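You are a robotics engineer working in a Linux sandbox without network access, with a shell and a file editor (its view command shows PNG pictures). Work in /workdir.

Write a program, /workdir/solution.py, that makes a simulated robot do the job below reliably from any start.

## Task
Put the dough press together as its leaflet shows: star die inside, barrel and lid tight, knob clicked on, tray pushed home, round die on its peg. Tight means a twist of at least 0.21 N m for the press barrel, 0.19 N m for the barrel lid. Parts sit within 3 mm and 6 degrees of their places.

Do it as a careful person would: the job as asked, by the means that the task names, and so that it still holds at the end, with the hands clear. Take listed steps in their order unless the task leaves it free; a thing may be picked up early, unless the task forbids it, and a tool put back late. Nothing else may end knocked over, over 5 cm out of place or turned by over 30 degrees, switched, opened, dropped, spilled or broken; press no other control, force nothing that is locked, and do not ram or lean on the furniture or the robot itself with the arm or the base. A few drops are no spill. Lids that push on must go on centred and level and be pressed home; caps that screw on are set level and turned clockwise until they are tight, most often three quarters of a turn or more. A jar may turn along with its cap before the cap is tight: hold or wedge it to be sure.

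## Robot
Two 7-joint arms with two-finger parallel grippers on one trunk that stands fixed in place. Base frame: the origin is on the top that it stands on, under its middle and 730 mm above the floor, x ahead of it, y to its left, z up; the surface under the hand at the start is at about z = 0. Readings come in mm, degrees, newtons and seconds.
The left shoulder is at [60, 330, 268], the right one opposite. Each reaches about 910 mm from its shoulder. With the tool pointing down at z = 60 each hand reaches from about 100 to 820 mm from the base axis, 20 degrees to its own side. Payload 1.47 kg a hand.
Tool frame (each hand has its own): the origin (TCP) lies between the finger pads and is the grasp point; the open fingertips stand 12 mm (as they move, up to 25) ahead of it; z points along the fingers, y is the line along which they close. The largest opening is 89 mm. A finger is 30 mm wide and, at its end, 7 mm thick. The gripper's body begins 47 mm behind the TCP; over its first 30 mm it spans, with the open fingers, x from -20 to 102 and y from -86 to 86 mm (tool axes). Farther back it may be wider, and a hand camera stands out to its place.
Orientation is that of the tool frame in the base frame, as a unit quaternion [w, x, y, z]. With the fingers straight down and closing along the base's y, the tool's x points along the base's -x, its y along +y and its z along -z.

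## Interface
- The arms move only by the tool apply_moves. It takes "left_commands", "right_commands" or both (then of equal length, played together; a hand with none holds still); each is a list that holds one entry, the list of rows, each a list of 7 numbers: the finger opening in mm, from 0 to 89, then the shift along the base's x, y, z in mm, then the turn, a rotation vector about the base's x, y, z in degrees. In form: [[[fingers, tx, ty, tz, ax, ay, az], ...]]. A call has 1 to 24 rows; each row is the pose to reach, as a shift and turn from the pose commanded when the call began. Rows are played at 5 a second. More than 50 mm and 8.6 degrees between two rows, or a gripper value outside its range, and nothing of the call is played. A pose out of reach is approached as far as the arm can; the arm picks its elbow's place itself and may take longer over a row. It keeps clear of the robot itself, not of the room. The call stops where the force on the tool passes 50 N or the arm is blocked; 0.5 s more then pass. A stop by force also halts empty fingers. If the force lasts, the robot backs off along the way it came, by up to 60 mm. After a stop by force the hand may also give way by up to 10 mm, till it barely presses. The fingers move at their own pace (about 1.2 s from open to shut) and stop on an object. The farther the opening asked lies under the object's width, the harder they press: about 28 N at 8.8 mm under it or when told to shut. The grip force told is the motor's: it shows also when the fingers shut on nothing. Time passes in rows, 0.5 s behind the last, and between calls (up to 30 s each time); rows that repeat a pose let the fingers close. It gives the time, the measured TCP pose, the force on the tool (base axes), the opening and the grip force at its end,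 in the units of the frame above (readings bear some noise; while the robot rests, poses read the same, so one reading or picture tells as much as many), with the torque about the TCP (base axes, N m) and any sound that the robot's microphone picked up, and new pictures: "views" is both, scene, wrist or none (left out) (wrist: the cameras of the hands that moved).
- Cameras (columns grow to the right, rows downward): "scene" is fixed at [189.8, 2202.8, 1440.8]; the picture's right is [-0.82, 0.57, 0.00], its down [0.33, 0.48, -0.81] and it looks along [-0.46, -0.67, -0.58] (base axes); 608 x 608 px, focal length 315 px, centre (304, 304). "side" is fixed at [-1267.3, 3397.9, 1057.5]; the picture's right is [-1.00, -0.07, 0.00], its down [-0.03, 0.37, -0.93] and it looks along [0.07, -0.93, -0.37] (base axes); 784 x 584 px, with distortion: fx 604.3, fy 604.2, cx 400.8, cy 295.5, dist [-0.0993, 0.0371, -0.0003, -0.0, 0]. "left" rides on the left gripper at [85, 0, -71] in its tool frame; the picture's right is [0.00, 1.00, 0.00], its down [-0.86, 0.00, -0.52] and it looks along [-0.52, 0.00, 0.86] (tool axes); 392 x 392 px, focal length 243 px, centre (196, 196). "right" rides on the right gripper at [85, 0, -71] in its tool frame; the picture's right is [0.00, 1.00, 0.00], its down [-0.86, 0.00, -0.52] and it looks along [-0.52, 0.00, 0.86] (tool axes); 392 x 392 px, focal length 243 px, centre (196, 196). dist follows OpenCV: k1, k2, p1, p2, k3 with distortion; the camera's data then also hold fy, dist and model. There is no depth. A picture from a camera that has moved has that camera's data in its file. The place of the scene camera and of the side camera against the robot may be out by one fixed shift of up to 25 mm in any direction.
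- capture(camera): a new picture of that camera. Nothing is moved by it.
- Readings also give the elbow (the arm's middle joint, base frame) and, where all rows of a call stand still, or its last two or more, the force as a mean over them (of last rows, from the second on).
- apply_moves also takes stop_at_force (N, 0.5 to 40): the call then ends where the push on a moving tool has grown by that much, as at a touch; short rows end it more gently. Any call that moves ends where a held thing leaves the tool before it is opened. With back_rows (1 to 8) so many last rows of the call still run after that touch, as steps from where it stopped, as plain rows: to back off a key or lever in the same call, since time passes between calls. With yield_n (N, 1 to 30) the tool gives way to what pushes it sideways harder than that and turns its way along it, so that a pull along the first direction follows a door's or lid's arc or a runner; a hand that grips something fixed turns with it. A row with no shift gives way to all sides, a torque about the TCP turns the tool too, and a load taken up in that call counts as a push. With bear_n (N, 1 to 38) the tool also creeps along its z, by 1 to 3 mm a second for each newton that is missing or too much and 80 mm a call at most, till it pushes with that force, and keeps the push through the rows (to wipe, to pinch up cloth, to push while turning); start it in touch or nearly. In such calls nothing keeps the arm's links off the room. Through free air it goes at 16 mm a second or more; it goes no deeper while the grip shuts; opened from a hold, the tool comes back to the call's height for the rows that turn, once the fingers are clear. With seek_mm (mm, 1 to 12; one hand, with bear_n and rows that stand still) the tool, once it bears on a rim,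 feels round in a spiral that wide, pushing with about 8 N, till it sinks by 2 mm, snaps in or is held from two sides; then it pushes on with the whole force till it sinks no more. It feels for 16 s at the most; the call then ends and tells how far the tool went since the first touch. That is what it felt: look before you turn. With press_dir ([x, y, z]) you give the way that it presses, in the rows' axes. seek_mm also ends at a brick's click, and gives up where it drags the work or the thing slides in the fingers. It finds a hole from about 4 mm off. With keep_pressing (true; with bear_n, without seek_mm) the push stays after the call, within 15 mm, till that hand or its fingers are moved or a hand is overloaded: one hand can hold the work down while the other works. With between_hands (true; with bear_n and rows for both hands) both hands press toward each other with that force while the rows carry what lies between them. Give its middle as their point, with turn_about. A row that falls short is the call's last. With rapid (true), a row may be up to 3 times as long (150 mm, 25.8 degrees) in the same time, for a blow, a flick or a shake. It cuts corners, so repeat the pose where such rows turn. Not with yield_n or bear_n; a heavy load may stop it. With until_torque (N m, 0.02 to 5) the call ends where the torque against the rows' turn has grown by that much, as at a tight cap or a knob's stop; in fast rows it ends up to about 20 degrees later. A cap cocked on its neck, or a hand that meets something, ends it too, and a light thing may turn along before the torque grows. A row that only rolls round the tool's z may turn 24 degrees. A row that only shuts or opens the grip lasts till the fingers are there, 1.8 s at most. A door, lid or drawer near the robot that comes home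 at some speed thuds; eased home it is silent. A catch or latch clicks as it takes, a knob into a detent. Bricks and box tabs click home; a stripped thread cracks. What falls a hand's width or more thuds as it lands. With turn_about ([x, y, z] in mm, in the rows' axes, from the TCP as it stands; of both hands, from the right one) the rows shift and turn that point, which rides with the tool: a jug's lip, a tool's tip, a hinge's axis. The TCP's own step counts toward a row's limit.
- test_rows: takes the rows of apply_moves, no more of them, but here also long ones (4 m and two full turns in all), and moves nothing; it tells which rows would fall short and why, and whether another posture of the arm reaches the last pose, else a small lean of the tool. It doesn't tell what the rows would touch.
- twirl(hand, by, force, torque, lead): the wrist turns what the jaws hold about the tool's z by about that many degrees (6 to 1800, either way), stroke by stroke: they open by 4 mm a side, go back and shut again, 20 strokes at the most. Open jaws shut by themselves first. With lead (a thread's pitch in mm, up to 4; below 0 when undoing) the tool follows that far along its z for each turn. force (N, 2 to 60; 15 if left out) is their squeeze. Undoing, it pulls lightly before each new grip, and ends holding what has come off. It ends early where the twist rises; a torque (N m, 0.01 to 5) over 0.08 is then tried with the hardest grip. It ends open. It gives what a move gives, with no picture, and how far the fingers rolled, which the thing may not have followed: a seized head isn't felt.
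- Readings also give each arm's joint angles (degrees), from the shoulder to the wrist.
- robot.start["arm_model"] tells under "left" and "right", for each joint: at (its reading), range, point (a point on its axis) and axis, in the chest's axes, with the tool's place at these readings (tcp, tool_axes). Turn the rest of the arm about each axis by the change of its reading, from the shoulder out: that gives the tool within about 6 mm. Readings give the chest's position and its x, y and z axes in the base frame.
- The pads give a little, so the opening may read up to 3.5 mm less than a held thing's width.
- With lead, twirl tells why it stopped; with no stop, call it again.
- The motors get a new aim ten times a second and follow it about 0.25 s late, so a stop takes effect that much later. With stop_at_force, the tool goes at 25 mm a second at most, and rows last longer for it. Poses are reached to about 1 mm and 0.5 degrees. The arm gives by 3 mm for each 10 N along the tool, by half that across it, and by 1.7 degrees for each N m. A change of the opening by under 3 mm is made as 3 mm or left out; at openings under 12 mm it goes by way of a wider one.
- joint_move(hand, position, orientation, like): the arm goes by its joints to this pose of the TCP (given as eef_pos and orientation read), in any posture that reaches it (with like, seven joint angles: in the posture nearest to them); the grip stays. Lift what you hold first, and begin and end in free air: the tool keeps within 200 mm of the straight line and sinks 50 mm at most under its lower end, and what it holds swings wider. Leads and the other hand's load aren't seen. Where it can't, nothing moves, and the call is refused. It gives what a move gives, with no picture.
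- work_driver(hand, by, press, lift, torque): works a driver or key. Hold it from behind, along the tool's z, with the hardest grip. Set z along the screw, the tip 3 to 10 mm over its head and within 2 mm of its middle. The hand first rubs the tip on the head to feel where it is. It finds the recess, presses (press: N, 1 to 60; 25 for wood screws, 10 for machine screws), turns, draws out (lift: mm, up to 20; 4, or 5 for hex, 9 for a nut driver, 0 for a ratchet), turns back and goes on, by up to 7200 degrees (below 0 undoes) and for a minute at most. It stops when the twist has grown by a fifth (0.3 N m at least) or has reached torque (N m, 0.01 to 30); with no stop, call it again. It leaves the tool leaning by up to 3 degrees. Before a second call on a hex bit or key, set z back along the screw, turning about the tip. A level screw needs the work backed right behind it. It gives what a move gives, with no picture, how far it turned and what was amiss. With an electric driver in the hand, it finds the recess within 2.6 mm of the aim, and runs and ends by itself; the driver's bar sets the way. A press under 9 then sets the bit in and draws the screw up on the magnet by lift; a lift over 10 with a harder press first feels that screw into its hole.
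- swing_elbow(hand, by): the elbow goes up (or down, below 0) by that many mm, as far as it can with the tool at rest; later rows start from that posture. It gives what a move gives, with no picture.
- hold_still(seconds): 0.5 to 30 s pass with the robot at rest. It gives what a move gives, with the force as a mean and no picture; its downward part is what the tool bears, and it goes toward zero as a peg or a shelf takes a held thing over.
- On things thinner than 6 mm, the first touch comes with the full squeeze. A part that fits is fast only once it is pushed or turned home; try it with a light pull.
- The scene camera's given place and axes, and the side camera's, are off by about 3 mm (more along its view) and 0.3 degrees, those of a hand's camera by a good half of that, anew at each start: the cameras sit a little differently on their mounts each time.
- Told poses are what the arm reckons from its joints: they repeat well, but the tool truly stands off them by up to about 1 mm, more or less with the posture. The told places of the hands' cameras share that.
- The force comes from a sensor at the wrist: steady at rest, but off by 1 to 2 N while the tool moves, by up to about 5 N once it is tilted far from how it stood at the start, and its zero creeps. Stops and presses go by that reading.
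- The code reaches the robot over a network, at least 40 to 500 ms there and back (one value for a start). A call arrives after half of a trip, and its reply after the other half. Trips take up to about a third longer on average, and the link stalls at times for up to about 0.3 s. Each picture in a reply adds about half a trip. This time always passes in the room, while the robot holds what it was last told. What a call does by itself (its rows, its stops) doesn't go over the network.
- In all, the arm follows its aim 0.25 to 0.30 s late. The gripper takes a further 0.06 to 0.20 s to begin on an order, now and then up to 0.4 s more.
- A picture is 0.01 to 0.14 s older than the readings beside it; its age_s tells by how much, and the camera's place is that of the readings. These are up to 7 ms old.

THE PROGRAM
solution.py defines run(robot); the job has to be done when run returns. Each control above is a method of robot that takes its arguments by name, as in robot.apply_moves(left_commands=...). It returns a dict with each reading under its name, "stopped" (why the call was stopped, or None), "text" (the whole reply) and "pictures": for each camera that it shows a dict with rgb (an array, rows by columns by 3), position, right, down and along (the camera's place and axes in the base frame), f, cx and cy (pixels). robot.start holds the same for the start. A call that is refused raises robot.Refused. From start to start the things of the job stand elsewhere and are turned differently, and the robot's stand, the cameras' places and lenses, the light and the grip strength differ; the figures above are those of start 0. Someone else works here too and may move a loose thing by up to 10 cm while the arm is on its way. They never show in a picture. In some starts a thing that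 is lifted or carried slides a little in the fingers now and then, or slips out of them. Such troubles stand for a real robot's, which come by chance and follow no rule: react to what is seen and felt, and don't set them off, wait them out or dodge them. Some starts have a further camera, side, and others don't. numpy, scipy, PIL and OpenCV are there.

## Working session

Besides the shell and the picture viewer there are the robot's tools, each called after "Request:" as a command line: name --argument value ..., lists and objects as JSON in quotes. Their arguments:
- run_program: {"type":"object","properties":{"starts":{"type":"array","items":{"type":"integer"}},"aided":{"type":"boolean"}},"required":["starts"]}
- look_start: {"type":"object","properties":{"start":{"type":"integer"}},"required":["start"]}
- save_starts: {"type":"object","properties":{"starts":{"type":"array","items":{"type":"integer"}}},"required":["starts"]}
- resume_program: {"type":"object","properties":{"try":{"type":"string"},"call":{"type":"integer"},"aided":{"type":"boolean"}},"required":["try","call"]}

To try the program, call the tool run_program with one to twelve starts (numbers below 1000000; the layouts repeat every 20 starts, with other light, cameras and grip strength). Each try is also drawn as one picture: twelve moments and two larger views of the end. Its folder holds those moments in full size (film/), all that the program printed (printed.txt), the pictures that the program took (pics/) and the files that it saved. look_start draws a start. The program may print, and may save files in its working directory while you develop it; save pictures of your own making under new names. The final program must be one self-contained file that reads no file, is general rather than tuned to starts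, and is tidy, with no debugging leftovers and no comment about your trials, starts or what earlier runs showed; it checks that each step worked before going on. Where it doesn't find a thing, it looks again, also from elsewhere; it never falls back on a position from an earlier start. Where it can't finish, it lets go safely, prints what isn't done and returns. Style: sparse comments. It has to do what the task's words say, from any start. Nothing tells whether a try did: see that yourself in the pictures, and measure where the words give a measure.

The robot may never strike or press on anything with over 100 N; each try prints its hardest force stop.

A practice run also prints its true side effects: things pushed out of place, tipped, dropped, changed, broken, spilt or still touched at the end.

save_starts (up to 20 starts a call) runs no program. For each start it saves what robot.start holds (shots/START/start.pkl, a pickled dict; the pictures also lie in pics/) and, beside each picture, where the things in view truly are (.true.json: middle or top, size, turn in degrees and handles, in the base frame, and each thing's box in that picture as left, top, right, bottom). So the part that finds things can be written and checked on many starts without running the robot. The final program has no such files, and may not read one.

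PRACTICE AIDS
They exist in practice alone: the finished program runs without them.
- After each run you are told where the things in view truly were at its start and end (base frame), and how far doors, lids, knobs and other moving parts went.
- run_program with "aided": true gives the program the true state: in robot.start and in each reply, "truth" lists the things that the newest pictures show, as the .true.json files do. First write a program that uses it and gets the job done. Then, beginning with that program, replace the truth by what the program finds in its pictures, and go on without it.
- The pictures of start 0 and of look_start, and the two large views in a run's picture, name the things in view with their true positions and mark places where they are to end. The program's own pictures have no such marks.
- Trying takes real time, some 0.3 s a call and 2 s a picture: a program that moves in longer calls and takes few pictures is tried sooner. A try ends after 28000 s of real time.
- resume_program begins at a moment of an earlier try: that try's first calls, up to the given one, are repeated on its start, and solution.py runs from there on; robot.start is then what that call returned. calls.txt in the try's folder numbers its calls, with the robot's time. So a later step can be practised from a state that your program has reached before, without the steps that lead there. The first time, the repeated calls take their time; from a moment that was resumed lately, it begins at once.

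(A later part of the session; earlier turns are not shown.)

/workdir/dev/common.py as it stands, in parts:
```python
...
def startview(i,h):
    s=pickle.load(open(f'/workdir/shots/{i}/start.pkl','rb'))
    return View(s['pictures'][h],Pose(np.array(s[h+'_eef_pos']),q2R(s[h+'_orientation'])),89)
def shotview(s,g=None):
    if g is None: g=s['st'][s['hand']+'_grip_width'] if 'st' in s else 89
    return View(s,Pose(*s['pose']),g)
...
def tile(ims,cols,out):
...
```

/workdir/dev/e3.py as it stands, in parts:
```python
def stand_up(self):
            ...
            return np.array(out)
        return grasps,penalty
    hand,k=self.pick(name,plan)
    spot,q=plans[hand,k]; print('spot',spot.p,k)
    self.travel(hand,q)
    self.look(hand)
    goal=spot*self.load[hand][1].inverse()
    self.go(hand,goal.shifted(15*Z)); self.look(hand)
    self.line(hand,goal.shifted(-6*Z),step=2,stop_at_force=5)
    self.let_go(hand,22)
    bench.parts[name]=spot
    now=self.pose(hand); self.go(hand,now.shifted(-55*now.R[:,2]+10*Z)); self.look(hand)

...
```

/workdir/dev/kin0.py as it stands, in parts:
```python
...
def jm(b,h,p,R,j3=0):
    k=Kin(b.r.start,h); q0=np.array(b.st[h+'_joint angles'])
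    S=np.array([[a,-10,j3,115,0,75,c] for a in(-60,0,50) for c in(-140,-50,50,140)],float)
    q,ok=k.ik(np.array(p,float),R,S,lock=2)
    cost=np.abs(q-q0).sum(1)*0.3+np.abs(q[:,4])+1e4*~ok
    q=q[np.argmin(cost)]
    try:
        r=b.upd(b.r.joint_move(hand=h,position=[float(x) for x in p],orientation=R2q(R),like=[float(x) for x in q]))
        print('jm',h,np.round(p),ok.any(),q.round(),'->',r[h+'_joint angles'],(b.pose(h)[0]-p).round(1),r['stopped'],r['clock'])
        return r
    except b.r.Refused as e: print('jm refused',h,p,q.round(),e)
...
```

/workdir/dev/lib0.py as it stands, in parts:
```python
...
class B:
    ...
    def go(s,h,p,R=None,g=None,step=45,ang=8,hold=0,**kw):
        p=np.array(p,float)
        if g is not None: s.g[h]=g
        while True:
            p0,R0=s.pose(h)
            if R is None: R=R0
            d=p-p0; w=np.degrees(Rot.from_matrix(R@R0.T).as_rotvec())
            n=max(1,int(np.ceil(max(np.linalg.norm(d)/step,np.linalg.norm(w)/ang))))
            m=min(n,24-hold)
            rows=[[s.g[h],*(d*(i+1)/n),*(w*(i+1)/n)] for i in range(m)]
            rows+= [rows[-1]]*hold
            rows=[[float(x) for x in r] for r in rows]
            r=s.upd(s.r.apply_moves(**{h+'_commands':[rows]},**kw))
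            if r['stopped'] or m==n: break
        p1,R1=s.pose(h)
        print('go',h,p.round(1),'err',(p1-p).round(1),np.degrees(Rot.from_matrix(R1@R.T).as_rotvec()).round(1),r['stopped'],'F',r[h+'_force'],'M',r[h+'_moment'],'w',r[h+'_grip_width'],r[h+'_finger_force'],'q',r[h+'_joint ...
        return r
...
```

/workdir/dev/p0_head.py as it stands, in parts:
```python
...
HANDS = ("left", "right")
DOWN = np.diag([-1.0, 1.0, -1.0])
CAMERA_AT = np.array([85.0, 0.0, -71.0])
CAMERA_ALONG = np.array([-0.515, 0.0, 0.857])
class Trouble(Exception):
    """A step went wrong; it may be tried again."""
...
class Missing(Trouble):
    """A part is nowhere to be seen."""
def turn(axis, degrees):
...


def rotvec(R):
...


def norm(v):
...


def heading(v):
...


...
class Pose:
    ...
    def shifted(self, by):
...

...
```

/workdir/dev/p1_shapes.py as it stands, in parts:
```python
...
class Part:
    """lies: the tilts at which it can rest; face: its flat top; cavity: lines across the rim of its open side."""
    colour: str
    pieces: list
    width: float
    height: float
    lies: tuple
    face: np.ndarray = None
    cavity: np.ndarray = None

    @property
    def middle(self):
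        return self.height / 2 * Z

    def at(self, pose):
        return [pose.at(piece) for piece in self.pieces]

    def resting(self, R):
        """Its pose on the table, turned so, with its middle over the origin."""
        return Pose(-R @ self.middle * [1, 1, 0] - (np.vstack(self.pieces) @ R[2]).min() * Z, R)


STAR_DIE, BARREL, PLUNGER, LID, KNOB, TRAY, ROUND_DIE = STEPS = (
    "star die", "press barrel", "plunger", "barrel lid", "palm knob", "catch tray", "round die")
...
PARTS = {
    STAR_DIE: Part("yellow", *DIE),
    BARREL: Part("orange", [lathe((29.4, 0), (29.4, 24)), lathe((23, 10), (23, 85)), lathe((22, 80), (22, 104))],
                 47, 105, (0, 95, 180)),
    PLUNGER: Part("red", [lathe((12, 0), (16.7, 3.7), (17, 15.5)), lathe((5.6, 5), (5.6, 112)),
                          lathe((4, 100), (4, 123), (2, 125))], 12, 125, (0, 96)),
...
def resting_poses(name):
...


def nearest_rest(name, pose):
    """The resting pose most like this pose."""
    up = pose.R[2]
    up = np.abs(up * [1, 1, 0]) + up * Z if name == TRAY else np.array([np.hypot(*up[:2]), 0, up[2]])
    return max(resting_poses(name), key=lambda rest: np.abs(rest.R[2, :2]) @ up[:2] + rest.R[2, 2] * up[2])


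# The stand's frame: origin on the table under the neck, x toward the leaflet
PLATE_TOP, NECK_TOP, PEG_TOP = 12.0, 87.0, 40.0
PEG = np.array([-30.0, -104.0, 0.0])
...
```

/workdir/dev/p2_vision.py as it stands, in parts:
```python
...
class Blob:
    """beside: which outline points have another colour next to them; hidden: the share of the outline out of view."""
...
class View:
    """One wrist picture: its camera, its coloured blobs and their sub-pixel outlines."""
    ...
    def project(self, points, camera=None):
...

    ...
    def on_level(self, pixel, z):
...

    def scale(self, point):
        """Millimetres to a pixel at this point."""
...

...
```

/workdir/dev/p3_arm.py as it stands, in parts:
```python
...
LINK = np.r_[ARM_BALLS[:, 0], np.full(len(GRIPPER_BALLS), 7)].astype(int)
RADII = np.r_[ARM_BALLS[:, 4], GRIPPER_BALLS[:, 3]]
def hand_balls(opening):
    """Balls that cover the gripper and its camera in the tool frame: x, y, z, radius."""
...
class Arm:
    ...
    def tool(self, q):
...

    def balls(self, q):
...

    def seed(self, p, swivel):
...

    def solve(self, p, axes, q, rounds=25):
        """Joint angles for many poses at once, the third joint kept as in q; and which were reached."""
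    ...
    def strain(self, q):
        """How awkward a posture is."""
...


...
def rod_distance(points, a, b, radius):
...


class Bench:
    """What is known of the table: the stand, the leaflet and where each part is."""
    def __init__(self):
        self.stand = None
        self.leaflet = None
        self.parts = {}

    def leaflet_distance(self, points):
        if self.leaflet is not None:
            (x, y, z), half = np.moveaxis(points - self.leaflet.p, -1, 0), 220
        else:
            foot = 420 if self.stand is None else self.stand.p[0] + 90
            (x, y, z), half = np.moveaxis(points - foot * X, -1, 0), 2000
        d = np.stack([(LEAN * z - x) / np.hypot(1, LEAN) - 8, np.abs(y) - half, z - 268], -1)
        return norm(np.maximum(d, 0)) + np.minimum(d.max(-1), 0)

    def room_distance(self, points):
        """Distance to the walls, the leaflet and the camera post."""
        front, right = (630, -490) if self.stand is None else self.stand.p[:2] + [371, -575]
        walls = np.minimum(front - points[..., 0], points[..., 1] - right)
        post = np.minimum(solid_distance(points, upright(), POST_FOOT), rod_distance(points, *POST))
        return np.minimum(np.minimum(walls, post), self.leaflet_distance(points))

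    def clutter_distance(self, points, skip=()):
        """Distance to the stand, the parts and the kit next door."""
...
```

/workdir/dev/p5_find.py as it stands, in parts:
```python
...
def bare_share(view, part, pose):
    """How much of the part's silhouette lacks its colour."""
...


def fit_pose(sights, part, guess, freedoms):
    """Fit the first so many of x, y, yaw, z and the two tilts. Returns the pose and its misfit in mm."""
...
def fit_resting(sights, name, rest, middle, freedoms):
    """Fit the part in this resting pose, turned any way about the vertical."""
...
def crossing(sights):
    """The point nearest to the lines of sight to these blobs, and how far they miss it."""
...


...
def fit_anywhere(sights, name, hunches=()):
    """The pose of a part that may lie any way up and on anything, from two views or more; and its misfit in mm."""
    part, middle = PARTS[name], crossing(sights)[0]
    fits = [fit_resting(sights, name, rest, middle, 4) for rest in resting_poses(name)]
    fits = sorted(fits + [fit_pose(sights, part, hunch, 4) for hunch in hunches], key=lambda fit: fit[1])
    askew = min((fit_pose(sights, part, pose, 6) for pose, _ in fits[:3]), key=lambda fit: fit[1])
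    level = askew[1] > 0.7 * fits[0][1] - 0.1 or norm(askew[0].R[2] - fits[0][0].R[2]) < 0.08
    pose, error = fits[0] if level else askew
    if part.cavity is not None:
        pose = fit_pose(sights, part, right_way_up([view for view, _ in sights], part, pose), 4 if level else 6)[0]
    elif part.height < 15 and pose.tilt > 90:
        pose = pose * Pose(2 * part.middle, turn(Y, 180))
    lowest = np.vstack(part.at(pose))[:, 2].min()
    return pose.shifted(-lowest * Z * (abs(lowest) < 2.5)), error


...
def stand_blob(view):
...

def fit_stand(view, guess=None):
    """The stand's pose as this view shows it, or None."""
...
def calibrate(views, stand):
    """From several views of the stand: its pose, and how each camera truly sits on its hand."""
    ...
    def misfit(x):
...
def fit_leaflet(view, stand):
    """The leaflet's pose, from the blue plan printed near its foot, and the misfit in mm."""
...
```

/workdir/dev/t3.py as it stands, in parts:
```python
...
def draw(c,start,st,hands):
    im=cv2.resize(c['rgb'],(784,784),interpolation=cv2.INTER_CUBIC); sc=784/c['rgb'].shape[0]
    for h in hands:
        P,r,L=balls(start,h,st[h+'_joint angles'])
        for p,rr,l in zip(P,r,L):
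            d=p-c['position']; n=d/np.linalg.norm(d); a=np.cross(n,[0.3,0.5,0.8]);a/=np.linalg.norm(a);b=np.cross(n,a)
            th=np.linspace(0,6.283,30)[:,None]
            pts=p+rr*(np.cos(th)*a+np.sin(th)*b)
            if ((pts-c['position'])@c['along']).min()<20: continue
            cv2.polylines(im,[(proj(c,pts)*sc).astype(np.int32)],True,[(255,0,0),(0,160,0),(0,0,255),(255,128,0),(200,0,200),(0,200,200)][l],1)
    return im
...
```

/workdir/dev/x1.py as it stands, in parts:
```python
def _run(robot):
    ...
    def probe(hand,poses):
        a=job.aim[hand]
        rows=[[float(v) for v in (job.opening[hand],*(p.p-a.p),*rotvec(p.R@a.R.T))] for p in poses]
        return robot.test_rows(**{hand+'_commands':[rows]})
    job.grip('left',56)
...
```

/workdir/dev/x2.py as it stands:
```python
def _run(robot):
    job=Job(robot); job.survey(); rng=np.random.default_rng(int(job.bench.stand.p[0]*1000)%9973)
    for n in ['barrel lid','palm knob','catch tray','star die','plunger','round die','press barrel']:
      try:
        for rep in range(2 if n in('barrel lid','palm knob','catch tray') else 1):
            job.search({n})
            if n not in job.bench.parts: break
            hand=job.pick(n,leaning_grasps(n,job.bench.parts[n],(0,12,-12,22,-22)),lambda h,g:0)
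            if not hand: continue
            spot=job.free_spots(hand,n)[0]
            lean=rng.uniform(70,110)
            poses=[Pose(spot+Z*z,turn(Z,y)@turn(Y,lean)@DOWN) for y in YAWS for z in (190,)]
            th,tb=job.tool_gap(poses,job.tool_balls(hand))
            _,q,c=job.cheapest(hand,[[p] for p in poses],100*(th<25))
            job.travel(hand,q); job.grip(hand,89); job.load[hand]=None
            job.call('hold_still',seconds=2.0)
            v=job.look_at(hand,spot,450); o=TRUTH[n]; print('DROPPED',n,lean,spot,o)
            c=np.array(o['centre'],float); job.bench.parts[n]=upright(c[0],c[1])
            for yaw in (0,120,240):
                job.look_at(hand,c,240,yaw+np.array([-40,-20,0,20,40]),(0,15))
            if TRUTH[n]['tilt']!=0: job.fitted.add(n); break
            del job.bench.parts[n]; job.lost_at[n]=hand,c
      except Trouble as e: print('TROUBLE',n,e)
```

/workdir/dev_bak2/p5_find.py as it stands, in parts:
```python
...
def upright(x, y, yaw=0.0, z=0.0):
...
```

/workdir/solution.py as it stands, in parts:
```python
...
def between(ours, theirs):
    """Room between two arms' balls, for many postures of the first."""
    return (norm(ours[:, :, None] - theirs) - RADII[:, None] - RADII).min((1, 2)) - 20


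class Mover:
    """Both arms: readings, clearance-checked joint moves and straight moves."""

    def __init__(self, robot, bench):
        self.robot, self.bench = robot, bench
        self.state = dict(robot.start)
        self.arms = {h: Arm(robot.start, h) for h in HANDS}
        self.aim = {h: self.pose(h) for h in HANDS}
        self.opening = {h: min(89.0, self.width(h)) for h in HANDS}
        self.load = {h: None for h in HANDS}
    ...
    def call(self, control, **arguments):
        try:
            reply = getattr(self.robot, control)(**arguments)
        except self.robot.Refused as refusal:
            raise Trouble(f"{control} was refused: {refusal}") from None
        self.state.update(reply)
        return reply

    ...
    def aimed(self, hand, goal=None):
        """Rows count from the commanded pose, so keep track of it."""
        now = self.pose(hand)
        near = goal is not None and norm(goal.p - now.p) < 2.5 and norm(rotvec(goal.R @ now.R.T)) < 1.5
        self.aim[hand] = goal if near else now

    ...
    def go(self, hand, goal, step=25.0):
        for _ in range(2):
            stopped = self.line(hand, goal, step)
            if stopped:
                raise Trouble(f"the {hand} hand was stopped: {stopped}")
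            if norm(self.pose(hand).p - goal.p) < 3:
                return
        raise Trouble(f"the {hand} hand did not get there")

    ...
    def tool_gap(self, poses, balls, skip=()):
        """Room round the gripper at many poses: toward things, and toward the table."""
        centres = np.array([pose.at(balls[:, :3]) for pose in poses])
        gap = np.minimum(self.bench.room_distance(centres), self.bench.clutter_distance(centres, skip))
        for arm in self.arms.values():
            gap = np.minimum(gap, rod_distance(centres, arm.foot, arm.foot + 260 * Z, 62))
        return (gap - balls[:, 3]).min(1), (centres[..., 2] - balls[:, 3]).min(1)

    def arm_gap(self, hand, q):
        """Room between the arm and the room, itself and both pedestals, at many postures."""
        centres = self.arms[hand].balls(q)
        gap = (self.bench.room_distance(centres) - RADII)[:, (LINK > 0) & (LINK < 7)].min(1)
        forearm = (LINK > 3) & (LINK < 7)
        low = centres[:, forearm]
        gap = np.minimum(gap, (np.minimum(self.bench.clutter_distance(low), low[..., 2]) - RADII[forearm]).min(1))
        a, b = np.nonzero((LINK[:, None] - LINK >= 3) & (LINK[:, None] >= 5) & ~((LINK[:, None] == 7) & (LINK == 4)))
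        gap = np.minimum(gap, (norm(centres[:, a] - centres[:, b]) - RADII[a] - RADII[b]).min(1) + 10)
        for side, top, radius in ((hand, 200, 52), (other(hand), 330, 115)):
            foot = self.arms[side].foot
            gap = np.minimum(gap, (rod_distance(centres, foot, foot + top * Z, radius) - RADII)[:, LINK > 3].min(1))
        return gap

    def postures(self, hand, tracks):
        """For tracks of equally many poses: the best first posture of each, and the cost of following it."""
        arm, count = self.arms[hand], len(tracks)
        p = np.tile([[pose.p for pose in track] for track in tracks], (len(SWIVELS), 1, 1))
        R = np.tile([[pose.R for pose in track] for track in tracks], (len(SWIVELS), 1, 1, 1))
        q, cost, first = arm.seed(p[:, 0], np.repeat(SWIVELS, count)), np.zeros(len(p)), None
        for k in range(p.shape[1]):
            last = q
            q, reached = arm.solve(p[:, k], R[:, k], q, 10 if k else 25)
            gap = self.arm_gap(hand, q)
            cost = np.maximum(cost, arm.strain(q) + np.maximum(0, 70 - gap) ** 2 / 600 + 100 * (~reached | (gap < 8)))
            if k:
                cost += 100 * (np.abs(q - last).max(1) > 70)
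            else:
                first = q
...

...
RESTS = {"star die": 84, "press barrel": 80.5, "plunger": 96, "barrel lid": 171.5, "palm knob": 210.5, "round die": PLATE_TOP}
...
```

```bash
cd /workdir/dev && python3 - <<'E'
import re
s=open('p1_shapes.py').read()
a=s.index('def nearest_rest'); b=s.index("# The stand's frame")
s=s[:a]+'''def settled(name, pose):
    """The pose on the table that the part takes by turning as little as it can."""
    up = pose.R[2]
    ups = [turn(Z, heading(up)) @ turn(Y, tilt) @ Z for tilt in PARTS[name].lies]
    nearest = max([X, -X, Y, -Y, Z, -Z] if name == TRAY else ups, key=up.dot)
    axis = np.cross(nearest, up)
    return PARTS[name].resting(pose.R @ turn(axis / max(norm(axis), 1e-9), np.degrees(np.arcsin(norm(axis)))))


'''+s[b:]
s=s.replace('''    def at(self, pose):
        return [pose.at(piece) for piece in self.pieces]
''','''    @property
    def points(self):
        return np.vstack([(p + np.roll(p, len(p) * k // 8, 0))[::7] / 2 for p in self.pieces for k in (0, 1, 2, 4)])

    def at(self, pose):
        return [pose.at(piece) for piece in self.pieces]

    def lowest(self, pose):
        return np.vstack(self.at(pose))[:, 2].min()
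''')
s=s.replace("(np.vstack(self.pieces) @ R[2]).min() * Z, R)","self.lowest(Pose(0 * Z, R)) * Z, R)")
s=s.replace("PLATE_TOP, NECK_TOP, PEG_TOP = 12.0, 87.0, 40.0","PLATE_TOP, DECK_TOP, NECK_TOP, PEG_TOP = 12.0, 72.0, 87.0, 40.0")
open('p1_shapes.py','w').write(s)

s=open('p3_arm.py').read()
s=s.replace('''        self.parts = {}

''','''        self.parts = {}
        self.fitted = set()
        self.tumbled = set()
        self.last_seen = {}

    def forget(self, name, near=None):
        """The part has to be looked for again; given a place near it, it may now be any way up."""
        pose = self.parts.pop(name, None)
        self.fitted.discard(name)
        if near is not None:
            self.tumbled.add(name)
            self.last_seen[name] = near * [1, 1, 0]
        elif pose is not None:
            self.last_seen[name] = pose.at(PARTS[name].middle) * [1, 1, 0]

''')
open('p3_arm.py','w').write(s)

s=open('p5_find.py').read()
s=s.replace('''    lowest = np.vstack(part.at(pose))[:, 2].min()
    return pose.shifted(-lowest * Z * (abs(lowest) < 2.5)), error
''','''    sunk = min((ground - part.lowest(pose) for ground in (0, PLATE_TOP, DECK_TOP)), key=abs)
    return pose.shifted(sunk * Z * (abs(sunk) < 2.5)), error
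''')
open('p5_find.py','w').write(s)
E
cat > p4_motion.py <<'E'


# Motion

SWIVELS = (0.0, 25.0, -25.0, 55.0, -55.0)
LIFTS = np.array([0.0, 8, 20, 35, 55, 80, 110, 135, 165, 200])
ROOM = 22.0
# Costs from here on mean that a move can't be made
BARRED = 100.0


@dataclass
class Load:
    """A held part: its pose in the tool frame, its width there, how it can rest, and what fit_slide read at first."""
    name: str
    held: Pose
    width: float
    rest: Pose
    sag: float = None


def other(hand):
    return HANDS[hand == "left"]


def between(ours, theirs):
    """Room between two arms' balls, for many postures of the first."""
    return (norm(ours[:, :, None] - theirs) - RADII[:, None] - RADII).min((1, 2)) - 20


def crowding(gap):
    """The cost of working with so little room round the gripper."""
    return np.maximum(0, 30 - gap) ** 2 / 40 + BARRED * (gap < 1.5)


class Mover:
    """Both arms: readings, clearance-checked joint moves and straight moves."""

    def __init__(self, robot):
        self.robot, self.bench = robot, Bench()
        self.state = dict(robot.start)
        self.arms = {h: Arm(robot.start, h) for h in HANDS}
        self.aim = {h: self.pose(h) for h in HANDS}
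        self.opening = {h: min(89.0, self.width(h)) for h in HANDS}
        self.load = {h: None for h in HANDS}
        self.fix = {h: None for h in HANDS}
        self.parked = set()
        self.random = np.random.default_rng(0)
        self.whim = 0.0

    def call(self, control, **arguments):
        try:
            reply = getattr(self.robot, control)(**arguments)
        except self.robot.Refused as refusal:
            raise Trouble(f"{control} was refused: {refusal}") from None
        self.state.update(reply)
        for hand, load in self.load.items():
            if load and self.width(hand) < load.width - 7:
                self.load[hand] = None
                self.bench.forget(load.name, self.pose(hand).p)
                raise Trouble(f"the {load.name} slipped out of the fingers")
        if "left the tool" in (reply["stopped"] or ""):
            self.call("hold_still", seconds=1.5)
        return reply

    def pose(self, hand):
        w, x, y, z = self.state[hand + "_orientation"]
        return Pose(np.array(self.state[hand + "_eef_pos"], float), Rotation.from_quat([x, y, z, w]).as_matrix())

    def joints(self, hand):
        return np.array(self.state[hand + "_joint angles"], float)

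    def width(self, hand):
        return float(self.state[hand + "_grip_width"])

    def aimed(self, hand, goal=None):
        """Rows count from the commanded pose, so keep track of it."""
        now = self.pose(hand)
        near = goal is not None and norm(goal.p - now.p) < 2.5 and norm(rotvec(goal.R @ now.R.T)) < 1.5
        self.aim[hand] = goal if near else now

    def play(self, hand, rows, **options):
        aim, last = self.aim[hand], rows[-1]
        commands = [[float(v) for v in (self.opening[hand], *row)] for row in rows]
        reply = self.call("apply_moves", **{hand + "_commands": [commands]}, **options)
        free = not reply["stopped"] and set(options) <= {"stop_at_force"}
        self.aimed(hand, Pose(aim.p + last[:3], turn(last[3:], 1) @ aim.R) if free else None)
        return reply

    def grip(self, hand, opening):
        self.opening[hand] = float(np.clip(opening, 0, 89))
        self.play(hand, np.zeros((2, 6)))

    def line(self, hand, goal, step, **options):
        """Straight move; returns the last reply."""
        for _ in range(20):
            now = self.aim[hand]
            way = np.r_[goal.p - now.p, rotvec(goal.R @ now.R.T)]
            count = int(np.ceil(max(norm(way[:3]) / step, norm(way[3:]) / 6, 1)))
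            rows = [way * (k + 1) / count for k in range(min(count, 23))]
            reply = self.play(hand, rows + rows[-1:], **options)
            if reply["stopped"] or len(rows) == count:
                return reply
        raise Trouble(f"the {hand} hand made no headway")

    def go(self, hand, goal, step=25.0):
        for _ in range(2):
            stopped = self.line(hand, goal, step)["stopped"]
            if stopped:
                raise Trouble(f"the {hand} hand was {stopped}")
            if norm(self.pose(hand).p - goal.p) < 3:
                return
        raise Trouble(f"the {hand} hand did not get there")

    def touch(self, hand, goal, force=5.0, step=2.0):
        """Move toward the goal till something is in the way twice at one place. Returns whether anything was."""
        last = np.inf
        for _ in range(6):
            stopped = self.line(hand, goal, step, stop_at_force=force)["stopped"]
            left = norm(self.pose(hand).p - goal.p)
            if not stopped and left > 3:
                raise Trouble(f"the {hand} hand did not get there")
            if not stopped or left > last - 0.8:
                break
            last = left
        return bool(stopped)

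    def look(self, hand):
        self.call("hold_still", seconds=0.5)
        picture = self.call("capture", camera=hand)["pictures"][hand]
        return View(picture, self.pose(hand), self.width(hand), self.fix[hand])

    def cruise(self):
        """A height that clears every loose part, wherever it has been put."""
        loose = set(PARTS) - self.bench.fitted - {load.name for load in self.load.values() if load}
        return 30 + max([25] + [PARTS[name].height for name in loose])

    def tool_balls(self, hand, load=None):
        load = load or self.load[hand]
        if load is None:
            return hand_balls(self.width(hand))
        points = load.held.at(PARTS[load.name].points)
        return np.vstack([hand_balls(load.width), np.c_[points, np.full(len(points), 3.0)]])

    def tool_gap(self, poses, balls, skip=(), lift=0.0):
        """Room round the gripper at many poses: toward things, and toward the table."""
        centres = np.array([pose.at(balls[:, :3]) for pose in poses]) + np.reshape(lift, (-1, 1, 1)) * Z
        gap = np.minimum(self.bench.room_distance(centres), self.bench.clutter_distance(centres, skip))
        for arm in self.arms.values():
            gap = np.minimum(gap, rod_distance(centres, arm.foot, arm.foot + 260 * Z, 62))
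        return (gap - balls[:, 3]).min(1), (centres[..., 2] - balls[:, 3]).min(1)

    def lifts(self, poses, balls, least=0.0):
        """How far to lift from each of these poses so as to be in the clear."""
        lifts = LIFTS[LIFTS >= least]
        things, table = np.stack([self.tool_gap(poses, balls, lift=lift) for lift in lifts], 1)
        merit = np.minimum(things, ROOM + 4) - 0.02 * lifts[:, None] - 10 * np.maximum(0, self.cruise() - table)
        return lifts[merit.argmax(0)]

    def arm_gap(self, hand, q):
        """Room between the arm and the room, itself and both pedestals, at many postures."""
        centres = self.arms[hand].balls(q)
        gap = (self.bench.room_distance(centres) - RADII)[:, (LINK > 0) & (LINK < 7)].min(1)
        forearm = (LINK > 3) & (LINK < 7)
        low = centres[:, forearm]
        gap = np.minimum(gap, (np.minimum(self.bench.clutter_distance(low), low[..., 2]) - RADII[forearm]).min(1))
        a, b = np.nonzero((LINK[:, None] - LINK >= 3) & (LINK[:, None] >= 5) & ~((LINK[:, None] == 7) & (LINK == 4)))
        gap = np.minimum(gap, (norm(centres[:, a] - centres[:, b]) - RADII[a] - RADII[b]).min(1) + 10)
        for side, bottom, top, radius in ((hand, 0, 200, 52), (other(hand), 0, 200, 55), (other(hand), 267, 330, 115)):
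            foot = self.arms[side].foot
            rod = rod_distance(centres, foot + bottom * Z, foot + top * Z, radius)
            gap = np.minimum(gap, (rod - RADII)[:, LINK > 3].min(1))
        return gap

    def postures(self, hand, tracks):
        """For tracks of equally many poses: the best first posture of each, and the cost of following it."""
        arm, count = self.arms[hand], len(tracks)
        p = np.tile([[pose.p for pose in track] for track in tracks], (len(SWIVELS), 1, 1))
        R = np.tile([[pose.R for pose in track] for track in tracks], (len(SWIVELS), 1, 1, 1))
        q, cost, first = arm.seed(p[:, 0], np.repeat(SWIVELS, count)), np.zeros(len(p)), None
        for k in range(p.shape[1]):
            last = q
            q, reached = arm.solve(p[:, k], R[:, k], q, 10 if k else 25)
            gap = self.arm_gap(hand, q)
            cost = np.maximum(cost, arm.strain(q) + np.maximum(0, 70 - gap) ** 2 / 600 + BARRED * (~reached | (gap < 8)))
            if k:
                cost += BARRED * (np.abs(q - last).max(1) > 70)
            else:
                first = q
        cost += np.abs(first - self.joints(hand)).max(1) / 150 + self.whim * self.random.random(len(cost))
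        best = cost.reshape(-1, count).argmin(0) * count + np.arange(count)
        return first[best], cost[best]

    def cheapest(self, hand, tracks, extra=0.0):
        """Index, first posture and cost of the track that suits this arm best."""
        q, cost = self.postures(hand, tracks)
        best = int(np.argmin(cost + extra))
        return best, q[best], (cost + extra)[best]

    def path_gap(self, hand, q):
        things, table = self.tool_gap([Pose(*pose) for pose in zip(*self.arms[hand].tool(q))], self.tool_balls(hand))
        theirs = self.arms[other(hand)].balls(self.joints(other(hand)))[0]
        height = table - self.cruise() + ROOM + 5
        return np.min([things, height, self.arm_gap(hand, q), between(self.arms[hand].balls(q), theirs)], 0)

    def route(self, hand, goal):
        """The corners of a clear way through joint space: straight, over the top, or where two random trees meet."""
        arm, ends = self.arms[hand], np.array([self.joints(hand), goal])
        spare = self.path_gap(hand, ends) - 3

        def reach(a, b):
            q = np.linspace(a, b, int(np.abs(a - b).max() / 3) + 2)
            needed = np.minimum(ROOM, (spare + np.abs(q[:, None] - ends).max(2) / 3).min(1))
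            blocked = self.path_gap(hand, q) < needed
            return q[max(blocked.argmax() - 2, 0)] if blocked.any() else b

        def grow(tree, aim):
            way = min(tree, key=lambda way: norm(way[-1] - aim))
            tree.append(way + [reach(way[-1], aim)])
            return tree[-1][-1]

        def pruned(way):
            k = next(k for k in range(len(way) - 1, 0, -1) if k == 1 or reach(way[0], way[k]) is way[k])
            return [way[k]] + (pruned(way[k:]) if k < len(way) - 1 else [])

        p, R = arm.tool(ends)
        raised = [arm.solve(p + lift * Z, R, ends)[0] for lift in (60, 120, 200)]
        for way in [[ends[0], goal]] + [[ends[0], *pair, goal] for pair in raised]:
            if all(reach(a, b) is b for a, b in zip(way, way[1:])):
                return pruned(way)
        trees = [[ends[0]]], [[goal]]
        for k in range(600):
            aim = ends[0] + self.random.random() * (goal - ends[0]) + self.random.normal(0, 12 + k / 15, 7)
            tip = grow(trees[k % 2], np.clip(aim, arm.low + 10, arm.high - 10))
            if grow(trees[1 - k % 2], tip) is tip:
                return pruned(trees[0][-1] + trees[1][-1][-2::-1])
        raise Trouble(f"there was no clear way for the {hand} arm")

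    def follow(self, hand, goal):
        arm = self.arms[hand]
        self.parked.discard(hand)
        for corner in self.route(hand, goal):
            start = self.joints(hand)
            legs = int(np.ceil((np.abs(corner - start) / [45, 45, 45, 45, 60, 60, 200]).max() + 1e-6))
            for q in np.linspace(start, corner, legs + 1)[1:]:
                p, R = (a[0] for a in arm.tool(q))
                x, y, z, w = Rotation.from_matrix(R).as_quat()
                stopped = self.call("joint_move", hand=hand, position=p.tolist(),
                                    orientation=[float(v) for v in (w, x, y, z)], like=q.tolist())["stopped"]
                self.aimed(hand, None if stopped else Pose(p, R))
                if stopped:
                    raise Trouble(f"the {hand} arm was {stopped}")

    def rise(self, hand):
        """Lift straight up till the gripper and its load are in the clear."""
        start = self.aim[hand]
        lift = self.lifts([start], self.tool_balls(hand))[0]
        stopped = lift > 0 and self.line(hand, start.shifted(lift * Z), 20)["stopped"]
        if stopped:
            raise Trouble(f"the {hand} hand was {stopped}")

    def park(self, hand, posture):
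        """Fold the arm away on its own side, clear of the other arm's way to this posture and of its work there."""
        busy = self.arms[other(hand)].balls(np.linspace(self.joints(other(hand)), posture, 6))
        busy = [*busy, *(busy[-1] + lift * Z * (LINK > 2)[:, None] for lift in (-140, -70, 60))]
        options = np.array([(a, b, 0, d, 0, 180 - d - b - tilt, 0) for a in (40, 20, 0, -15, -35)
                            for b in (-45, -30) for d in (110, 125) for tilt in (0, 20)], float)
        options[:, 6] = np.clip(self.joints(hand)[6], -120, 120)
        options = np.vstack([self.joints(hand), options])
        ours = self.arms[hand].balls(options)
        room = np.min([between(ours, theirs) for theirs in busy], 0)
        if hand in self.parked and room[0] > min(40, room.max() - 10):
            return
        self.rise(hand)
        p = self.arms[hand].tool(options)[0]
        merit = 10 * np.minimum(np.minimum(self.path_gap(hand, options), room), 45) \
            + np.minimum(np.abs(p[:, 1]), 450) - 0.5 * p[:, 0]
        self.follow(hand, options[1 + np.argmax(merit[1:])])
        self.parked.add(hand)

    def travel(self, hand, posture):
        self.rise(hand)
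        self.park(other(hand), posture)
        self.follow(hand, posture)
E
cat > p6_look.py <<'E'


# Looking round

YAWS = np.arange(-180.0, 180.0, 15.0)
# Places to look at, from the stand
SURVEY = [(-30, 270), (-50, -300), (-170, 60), (-170, -150), (130, 250), (100, -200), (-180, 280), (-150, -400),
          (110, 0), (60, -430), (260, 250), (260, -380)]
# And round the robot's own feet
NOOKS = [(90, 170), (90, -170), (190, 440), (190, -440), (-30, 170), (-30, -170)]


class Looker(Mover):
    """Keeps the bench's model up to date from the wrist cameras."""

    def __init__(self, robot):
        super().__init__(robot)
        self.doubt = {}

    def look_at(self, target, distance, yaws=YAWS, leans=(0, 15, 30), hands=HANDS):
        """A view of this point, or None where no camera gets there."""
        poses, options = [], []
        for yaw, lean in itertools.product(yaws, leans):
            R = turn(Z, yaw) @ turn(Y, lean) @ DOWN
            poses.append(Pose(np.asarray(target, float) - distance * R @ turn(Y, 9) @ CAMERA_ALONG - R @ CAMERA_AT, R))
        for hand in hands:
            things, table = self.tool_gap(poses, self.tool_balls(hand))
            extra = BARRED * ((things < ROOM) | (table < self.cruise() - 10)) + np.tile(1 - np.array(leans) / 30, len(yaws))
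            _, q, cost = self.cheapest(hand, [[pose] for pose in poses], extra + 1.5 * (hand in self.parked))
            options.append((cost, hand, q))
        cost, hand, q = min(options, key=lambda option: option[0])
        if cost >= BARRED:
            return None
        self.travel(hand, q)
        if self.opening[hand] < 80:
            self.grip(hand, 89)
        return self.look(hand)

    def candidates(self, view, name):
        """Blobs of the part's colour that are neither on the leaflet, nor in the kit next door, nor another part."""
        bench, colour, found = self.bench, PARTS[name].colour, []
        twins = [piece for twin, pose in bench.parts.items() if twin != name and PARTS[twin].colour == colour
                 for piece in PARTS[twin].at(pose)]
        for blob in view.blobs(colour):
            spot = view.on_level(blob.centre, 10)
            sight = np.linspace(view.camera.p, spot, 60)
            own = view.misfit(blob.outline, twins) > 3
            if own.sum() < 20 or norm(spot - view.camera.p) > 800 or (spot - bench.stand.p > [370, 540, np.inf]).any():
                continue
            if bench.leaflet is not None and bench.leaflet_distance(sight).min() < -6 \
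                    and not any(norm(sight - view.camera.p + view.camera.p - bench.stand.at([0, 0, z])).min() < 25
                                for z in range(80, 240, 20)):
                continue
            centre = blob.centre if own.all() else blob.outline[own].mean(0)
            found.append(Blob(int(blob.area * own.mean()), centre, blob.outline[own], blob.beside[own], blob.hidden))
        return found

    def sighting(self, view, name):
        """The least doubtful pose of the part in this view, as (doubt, pose), or None."""
        part, known, found = PARTS[name], self.bench.parts.get(name), []
        rests = [] if name in self.bench.tumbled else resting_poses(name)[:2 if part.height > 100 else 1]
        for blob in self.candidates(view, name):
            if blob.hidden > 0.45:
                continue
            fits = []
            if known is not None and norm(view.project(known.at(part.middle)) - blob.centre) * view.scale(known.p) < 60:
                fits.append(fit_pose([(view, blob)], part, known, 3))
            if not fits or fits[0][1] > 0.9:
                for rest in rests:
                    middle = view.on_level(blob.centre, rest.at(part.middle)[2])
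                    pose, error = fit_resting([(view, blob)], name, rest, middle, 3)
                    fits.append((pose, error + 0.4 * (known is not None)))
            found += [(error + 6 * blob.hidden + norm(pose.p - view.camera.p) / 200, pose) for pose, error in fits if error < 2.2]
        return min(found, key=lambda sighting: sighting[0], default=None)

    def note(self, view):
        """Bring the loose parts up to date from this view; returns the names seen."""
        bench, seen = self.bench, set()
        for name in STEPS:
            loose = name not in bench.fitted and all(load.name != name for load in self.load.values() if load)
            sighting = loose and self.sighting(view, name)
            if sighting:
                (doubt, pose), old = sighting, bench.parts.get(name)
                if old is None or doubt < self.doubt[name] + 0.5 or norm(old.p - pose.p) > 15 and doubt < 4.5:
                    bench.parts[name], self.doubt[name] = pose, doubt
                seen.add(name)
        return seen

    def find_stand(self):
        spots = [(350, 60, 0), (330, -120, 0), (300, 220, 0), (330, -260, 0)]
        for view in itertools.chain(map(self.look, HANDS), (self.look_at(spot, 430) for spot in spots)):
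            blob = view and stand_blob(view)
            stand = fit_stand(view) if blob and blob.hidden < 0.4 else None
            if stand is not None and abs(stand.p[2]) < 12:
                return upright(*stand.p[:2], heading(stand.R[:, 0]))
        raise Trouble("the stand was not found")

    def survey(self):
        """Find the stand, tune both cameras on it, and find the leaflet and the parts."""
        bench, views = self.bench, []
        bench.stand = self.find_stand()
        for hand in ("right", "left"):
            outward = heading(bench.stand.p - self.arms[hand].foot)
            for yaw in sorted((60, 180, 300), key=lambda a: a * self.arms[hand].inward):
                view = self.look_at(bench.stand.at([-15, -35, 30]), 300, outward + yaw + np.array([-20, 0, 20]), (0, 15), [hand])
                if view and fit_stand(view, bench.stand):
                    views.append((hand, view))
        if any(sum(h == hand for h, _ in views) < 2 for hand in HANDS):
            raise Trouble("the stand could not be seen from enough sides")
        bench.stand, self.fix = calibrate(views, bench.stand)
        for hand, view in views:
            view.camera = view.told * self.fix[hand]
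        bench.leaflet = min((fit_leaflet(view, bench.stand) for _, view in views), key=lambda fit: fit[1])[0]
        for y in (-60, -160, 40):
            view = bench.leaflet is None and self.look_at(bench.stand.at([150, y, 40]), 380, leans=(0, 15))
            if view:
                bench.leaflet = fit_leaflet(view, bench.stand)[0]
        for _, view in views:
            self.note(view)
        self.search(STEPS, [bench.stand.at([x, y, 0]) for x, y in SURVEY])

    def search(self, names, spots):
        """Look at these spots till the parts are all seen well."""
        for spot in spots:
            if all(name in self.bench.parts and self.doubt[name] < 4.5 for name in names):
                return
            view = self.look_at(spot, 430)
            if view:
                self.note(view)

    def examine(self, name, first):
        """Look from three sides at what a (view, blob) pair shows; take it for the part if its shape fits."""
        sights, spot = [first], first[0].on_level(first[1].centre, 20)
        for yaw in (0, 120, 240):
            view = self.look_at(spot, 280, yaw + np.arange(-50, 51, 25), (0, 15))
            pairs = [(view, blob) for blob in self.candidates(view, name) if blob.hidden < 0.45] if view else []
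            pairs = [pair for pair in pairs if crossing(sights + [pair])[1] < 25]
            if pairs:
                sights.append(max(pairs, key=lambda pair: pair[1].area))
                spot = np.clip(crossing(sights)[0], spot - [80, 80, 20], spot + [80, 80, 200])
        if len(sights) > 1:
            pose, error = fit_anywhere(sights[len(sights) > 2:], name, [self.bench.stand * upright(z=RESTS.get(name, 0))])
            if error < 3 and PARTS[name].lowest(pose) > -7:
                self.bench.parts[name], self.doubt[name] = pose, 4.0

    def hunt(self, name, spots):
        """Look at these spots for a part that may have come to rest on anything and any way up."""
        self.bench.tumbled.add(name)
        for spot in spots:
            view = self.look_at(spot, 430)
            blobs = self.candidates(view, name) if view else []
            for blob in sorted(blobs, key=lambda blob: -blob.area)[:2]:
                if name not in self.bench.parts and blob.area * view.scale(spot) ** 2 > 150:
                    self.examine(name, (view, blob))
            if name in self.bench.parts:
                return

    def locate(self, name):
        bench = self.bench
        if name not in bench.parts:
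            last = bench.last_seen.get(name, bench.stand.p)
            spots = [last] + [bench.stand.at([x, y, 0]) for x, y in SURVEY] + [np.array([x, y, 0]) for x, y in NOOKS]
            spots.sort(key=lambda spot: norm(spot - last))
            if name not in bench.tumbled:
                self.search([name], spots[:4])
            if name not in bench.parts:
                self.hunt(name, spots)
        if name not in bench.parts:
            raise Missing(f"the {name} was not found")
        return bench.parts[name]

    def still_there(self, hand, name):
        """Look again; whether the part is about where it was."""
        before, view = self.bench.parts[name], self.look(hand)
        self.doubt[name] += 2
        if name not in self.note(view) and bare_share(view, PARTS[name], before) > 0.55:
            self.bench.forget(name)
            return False
        now = self.bench.parts[name]
        return norm(now.p - before.p) < 10 and norm(rotvec(now.R @ before.R.T)) < 10
E
```

```text
(no output)
```

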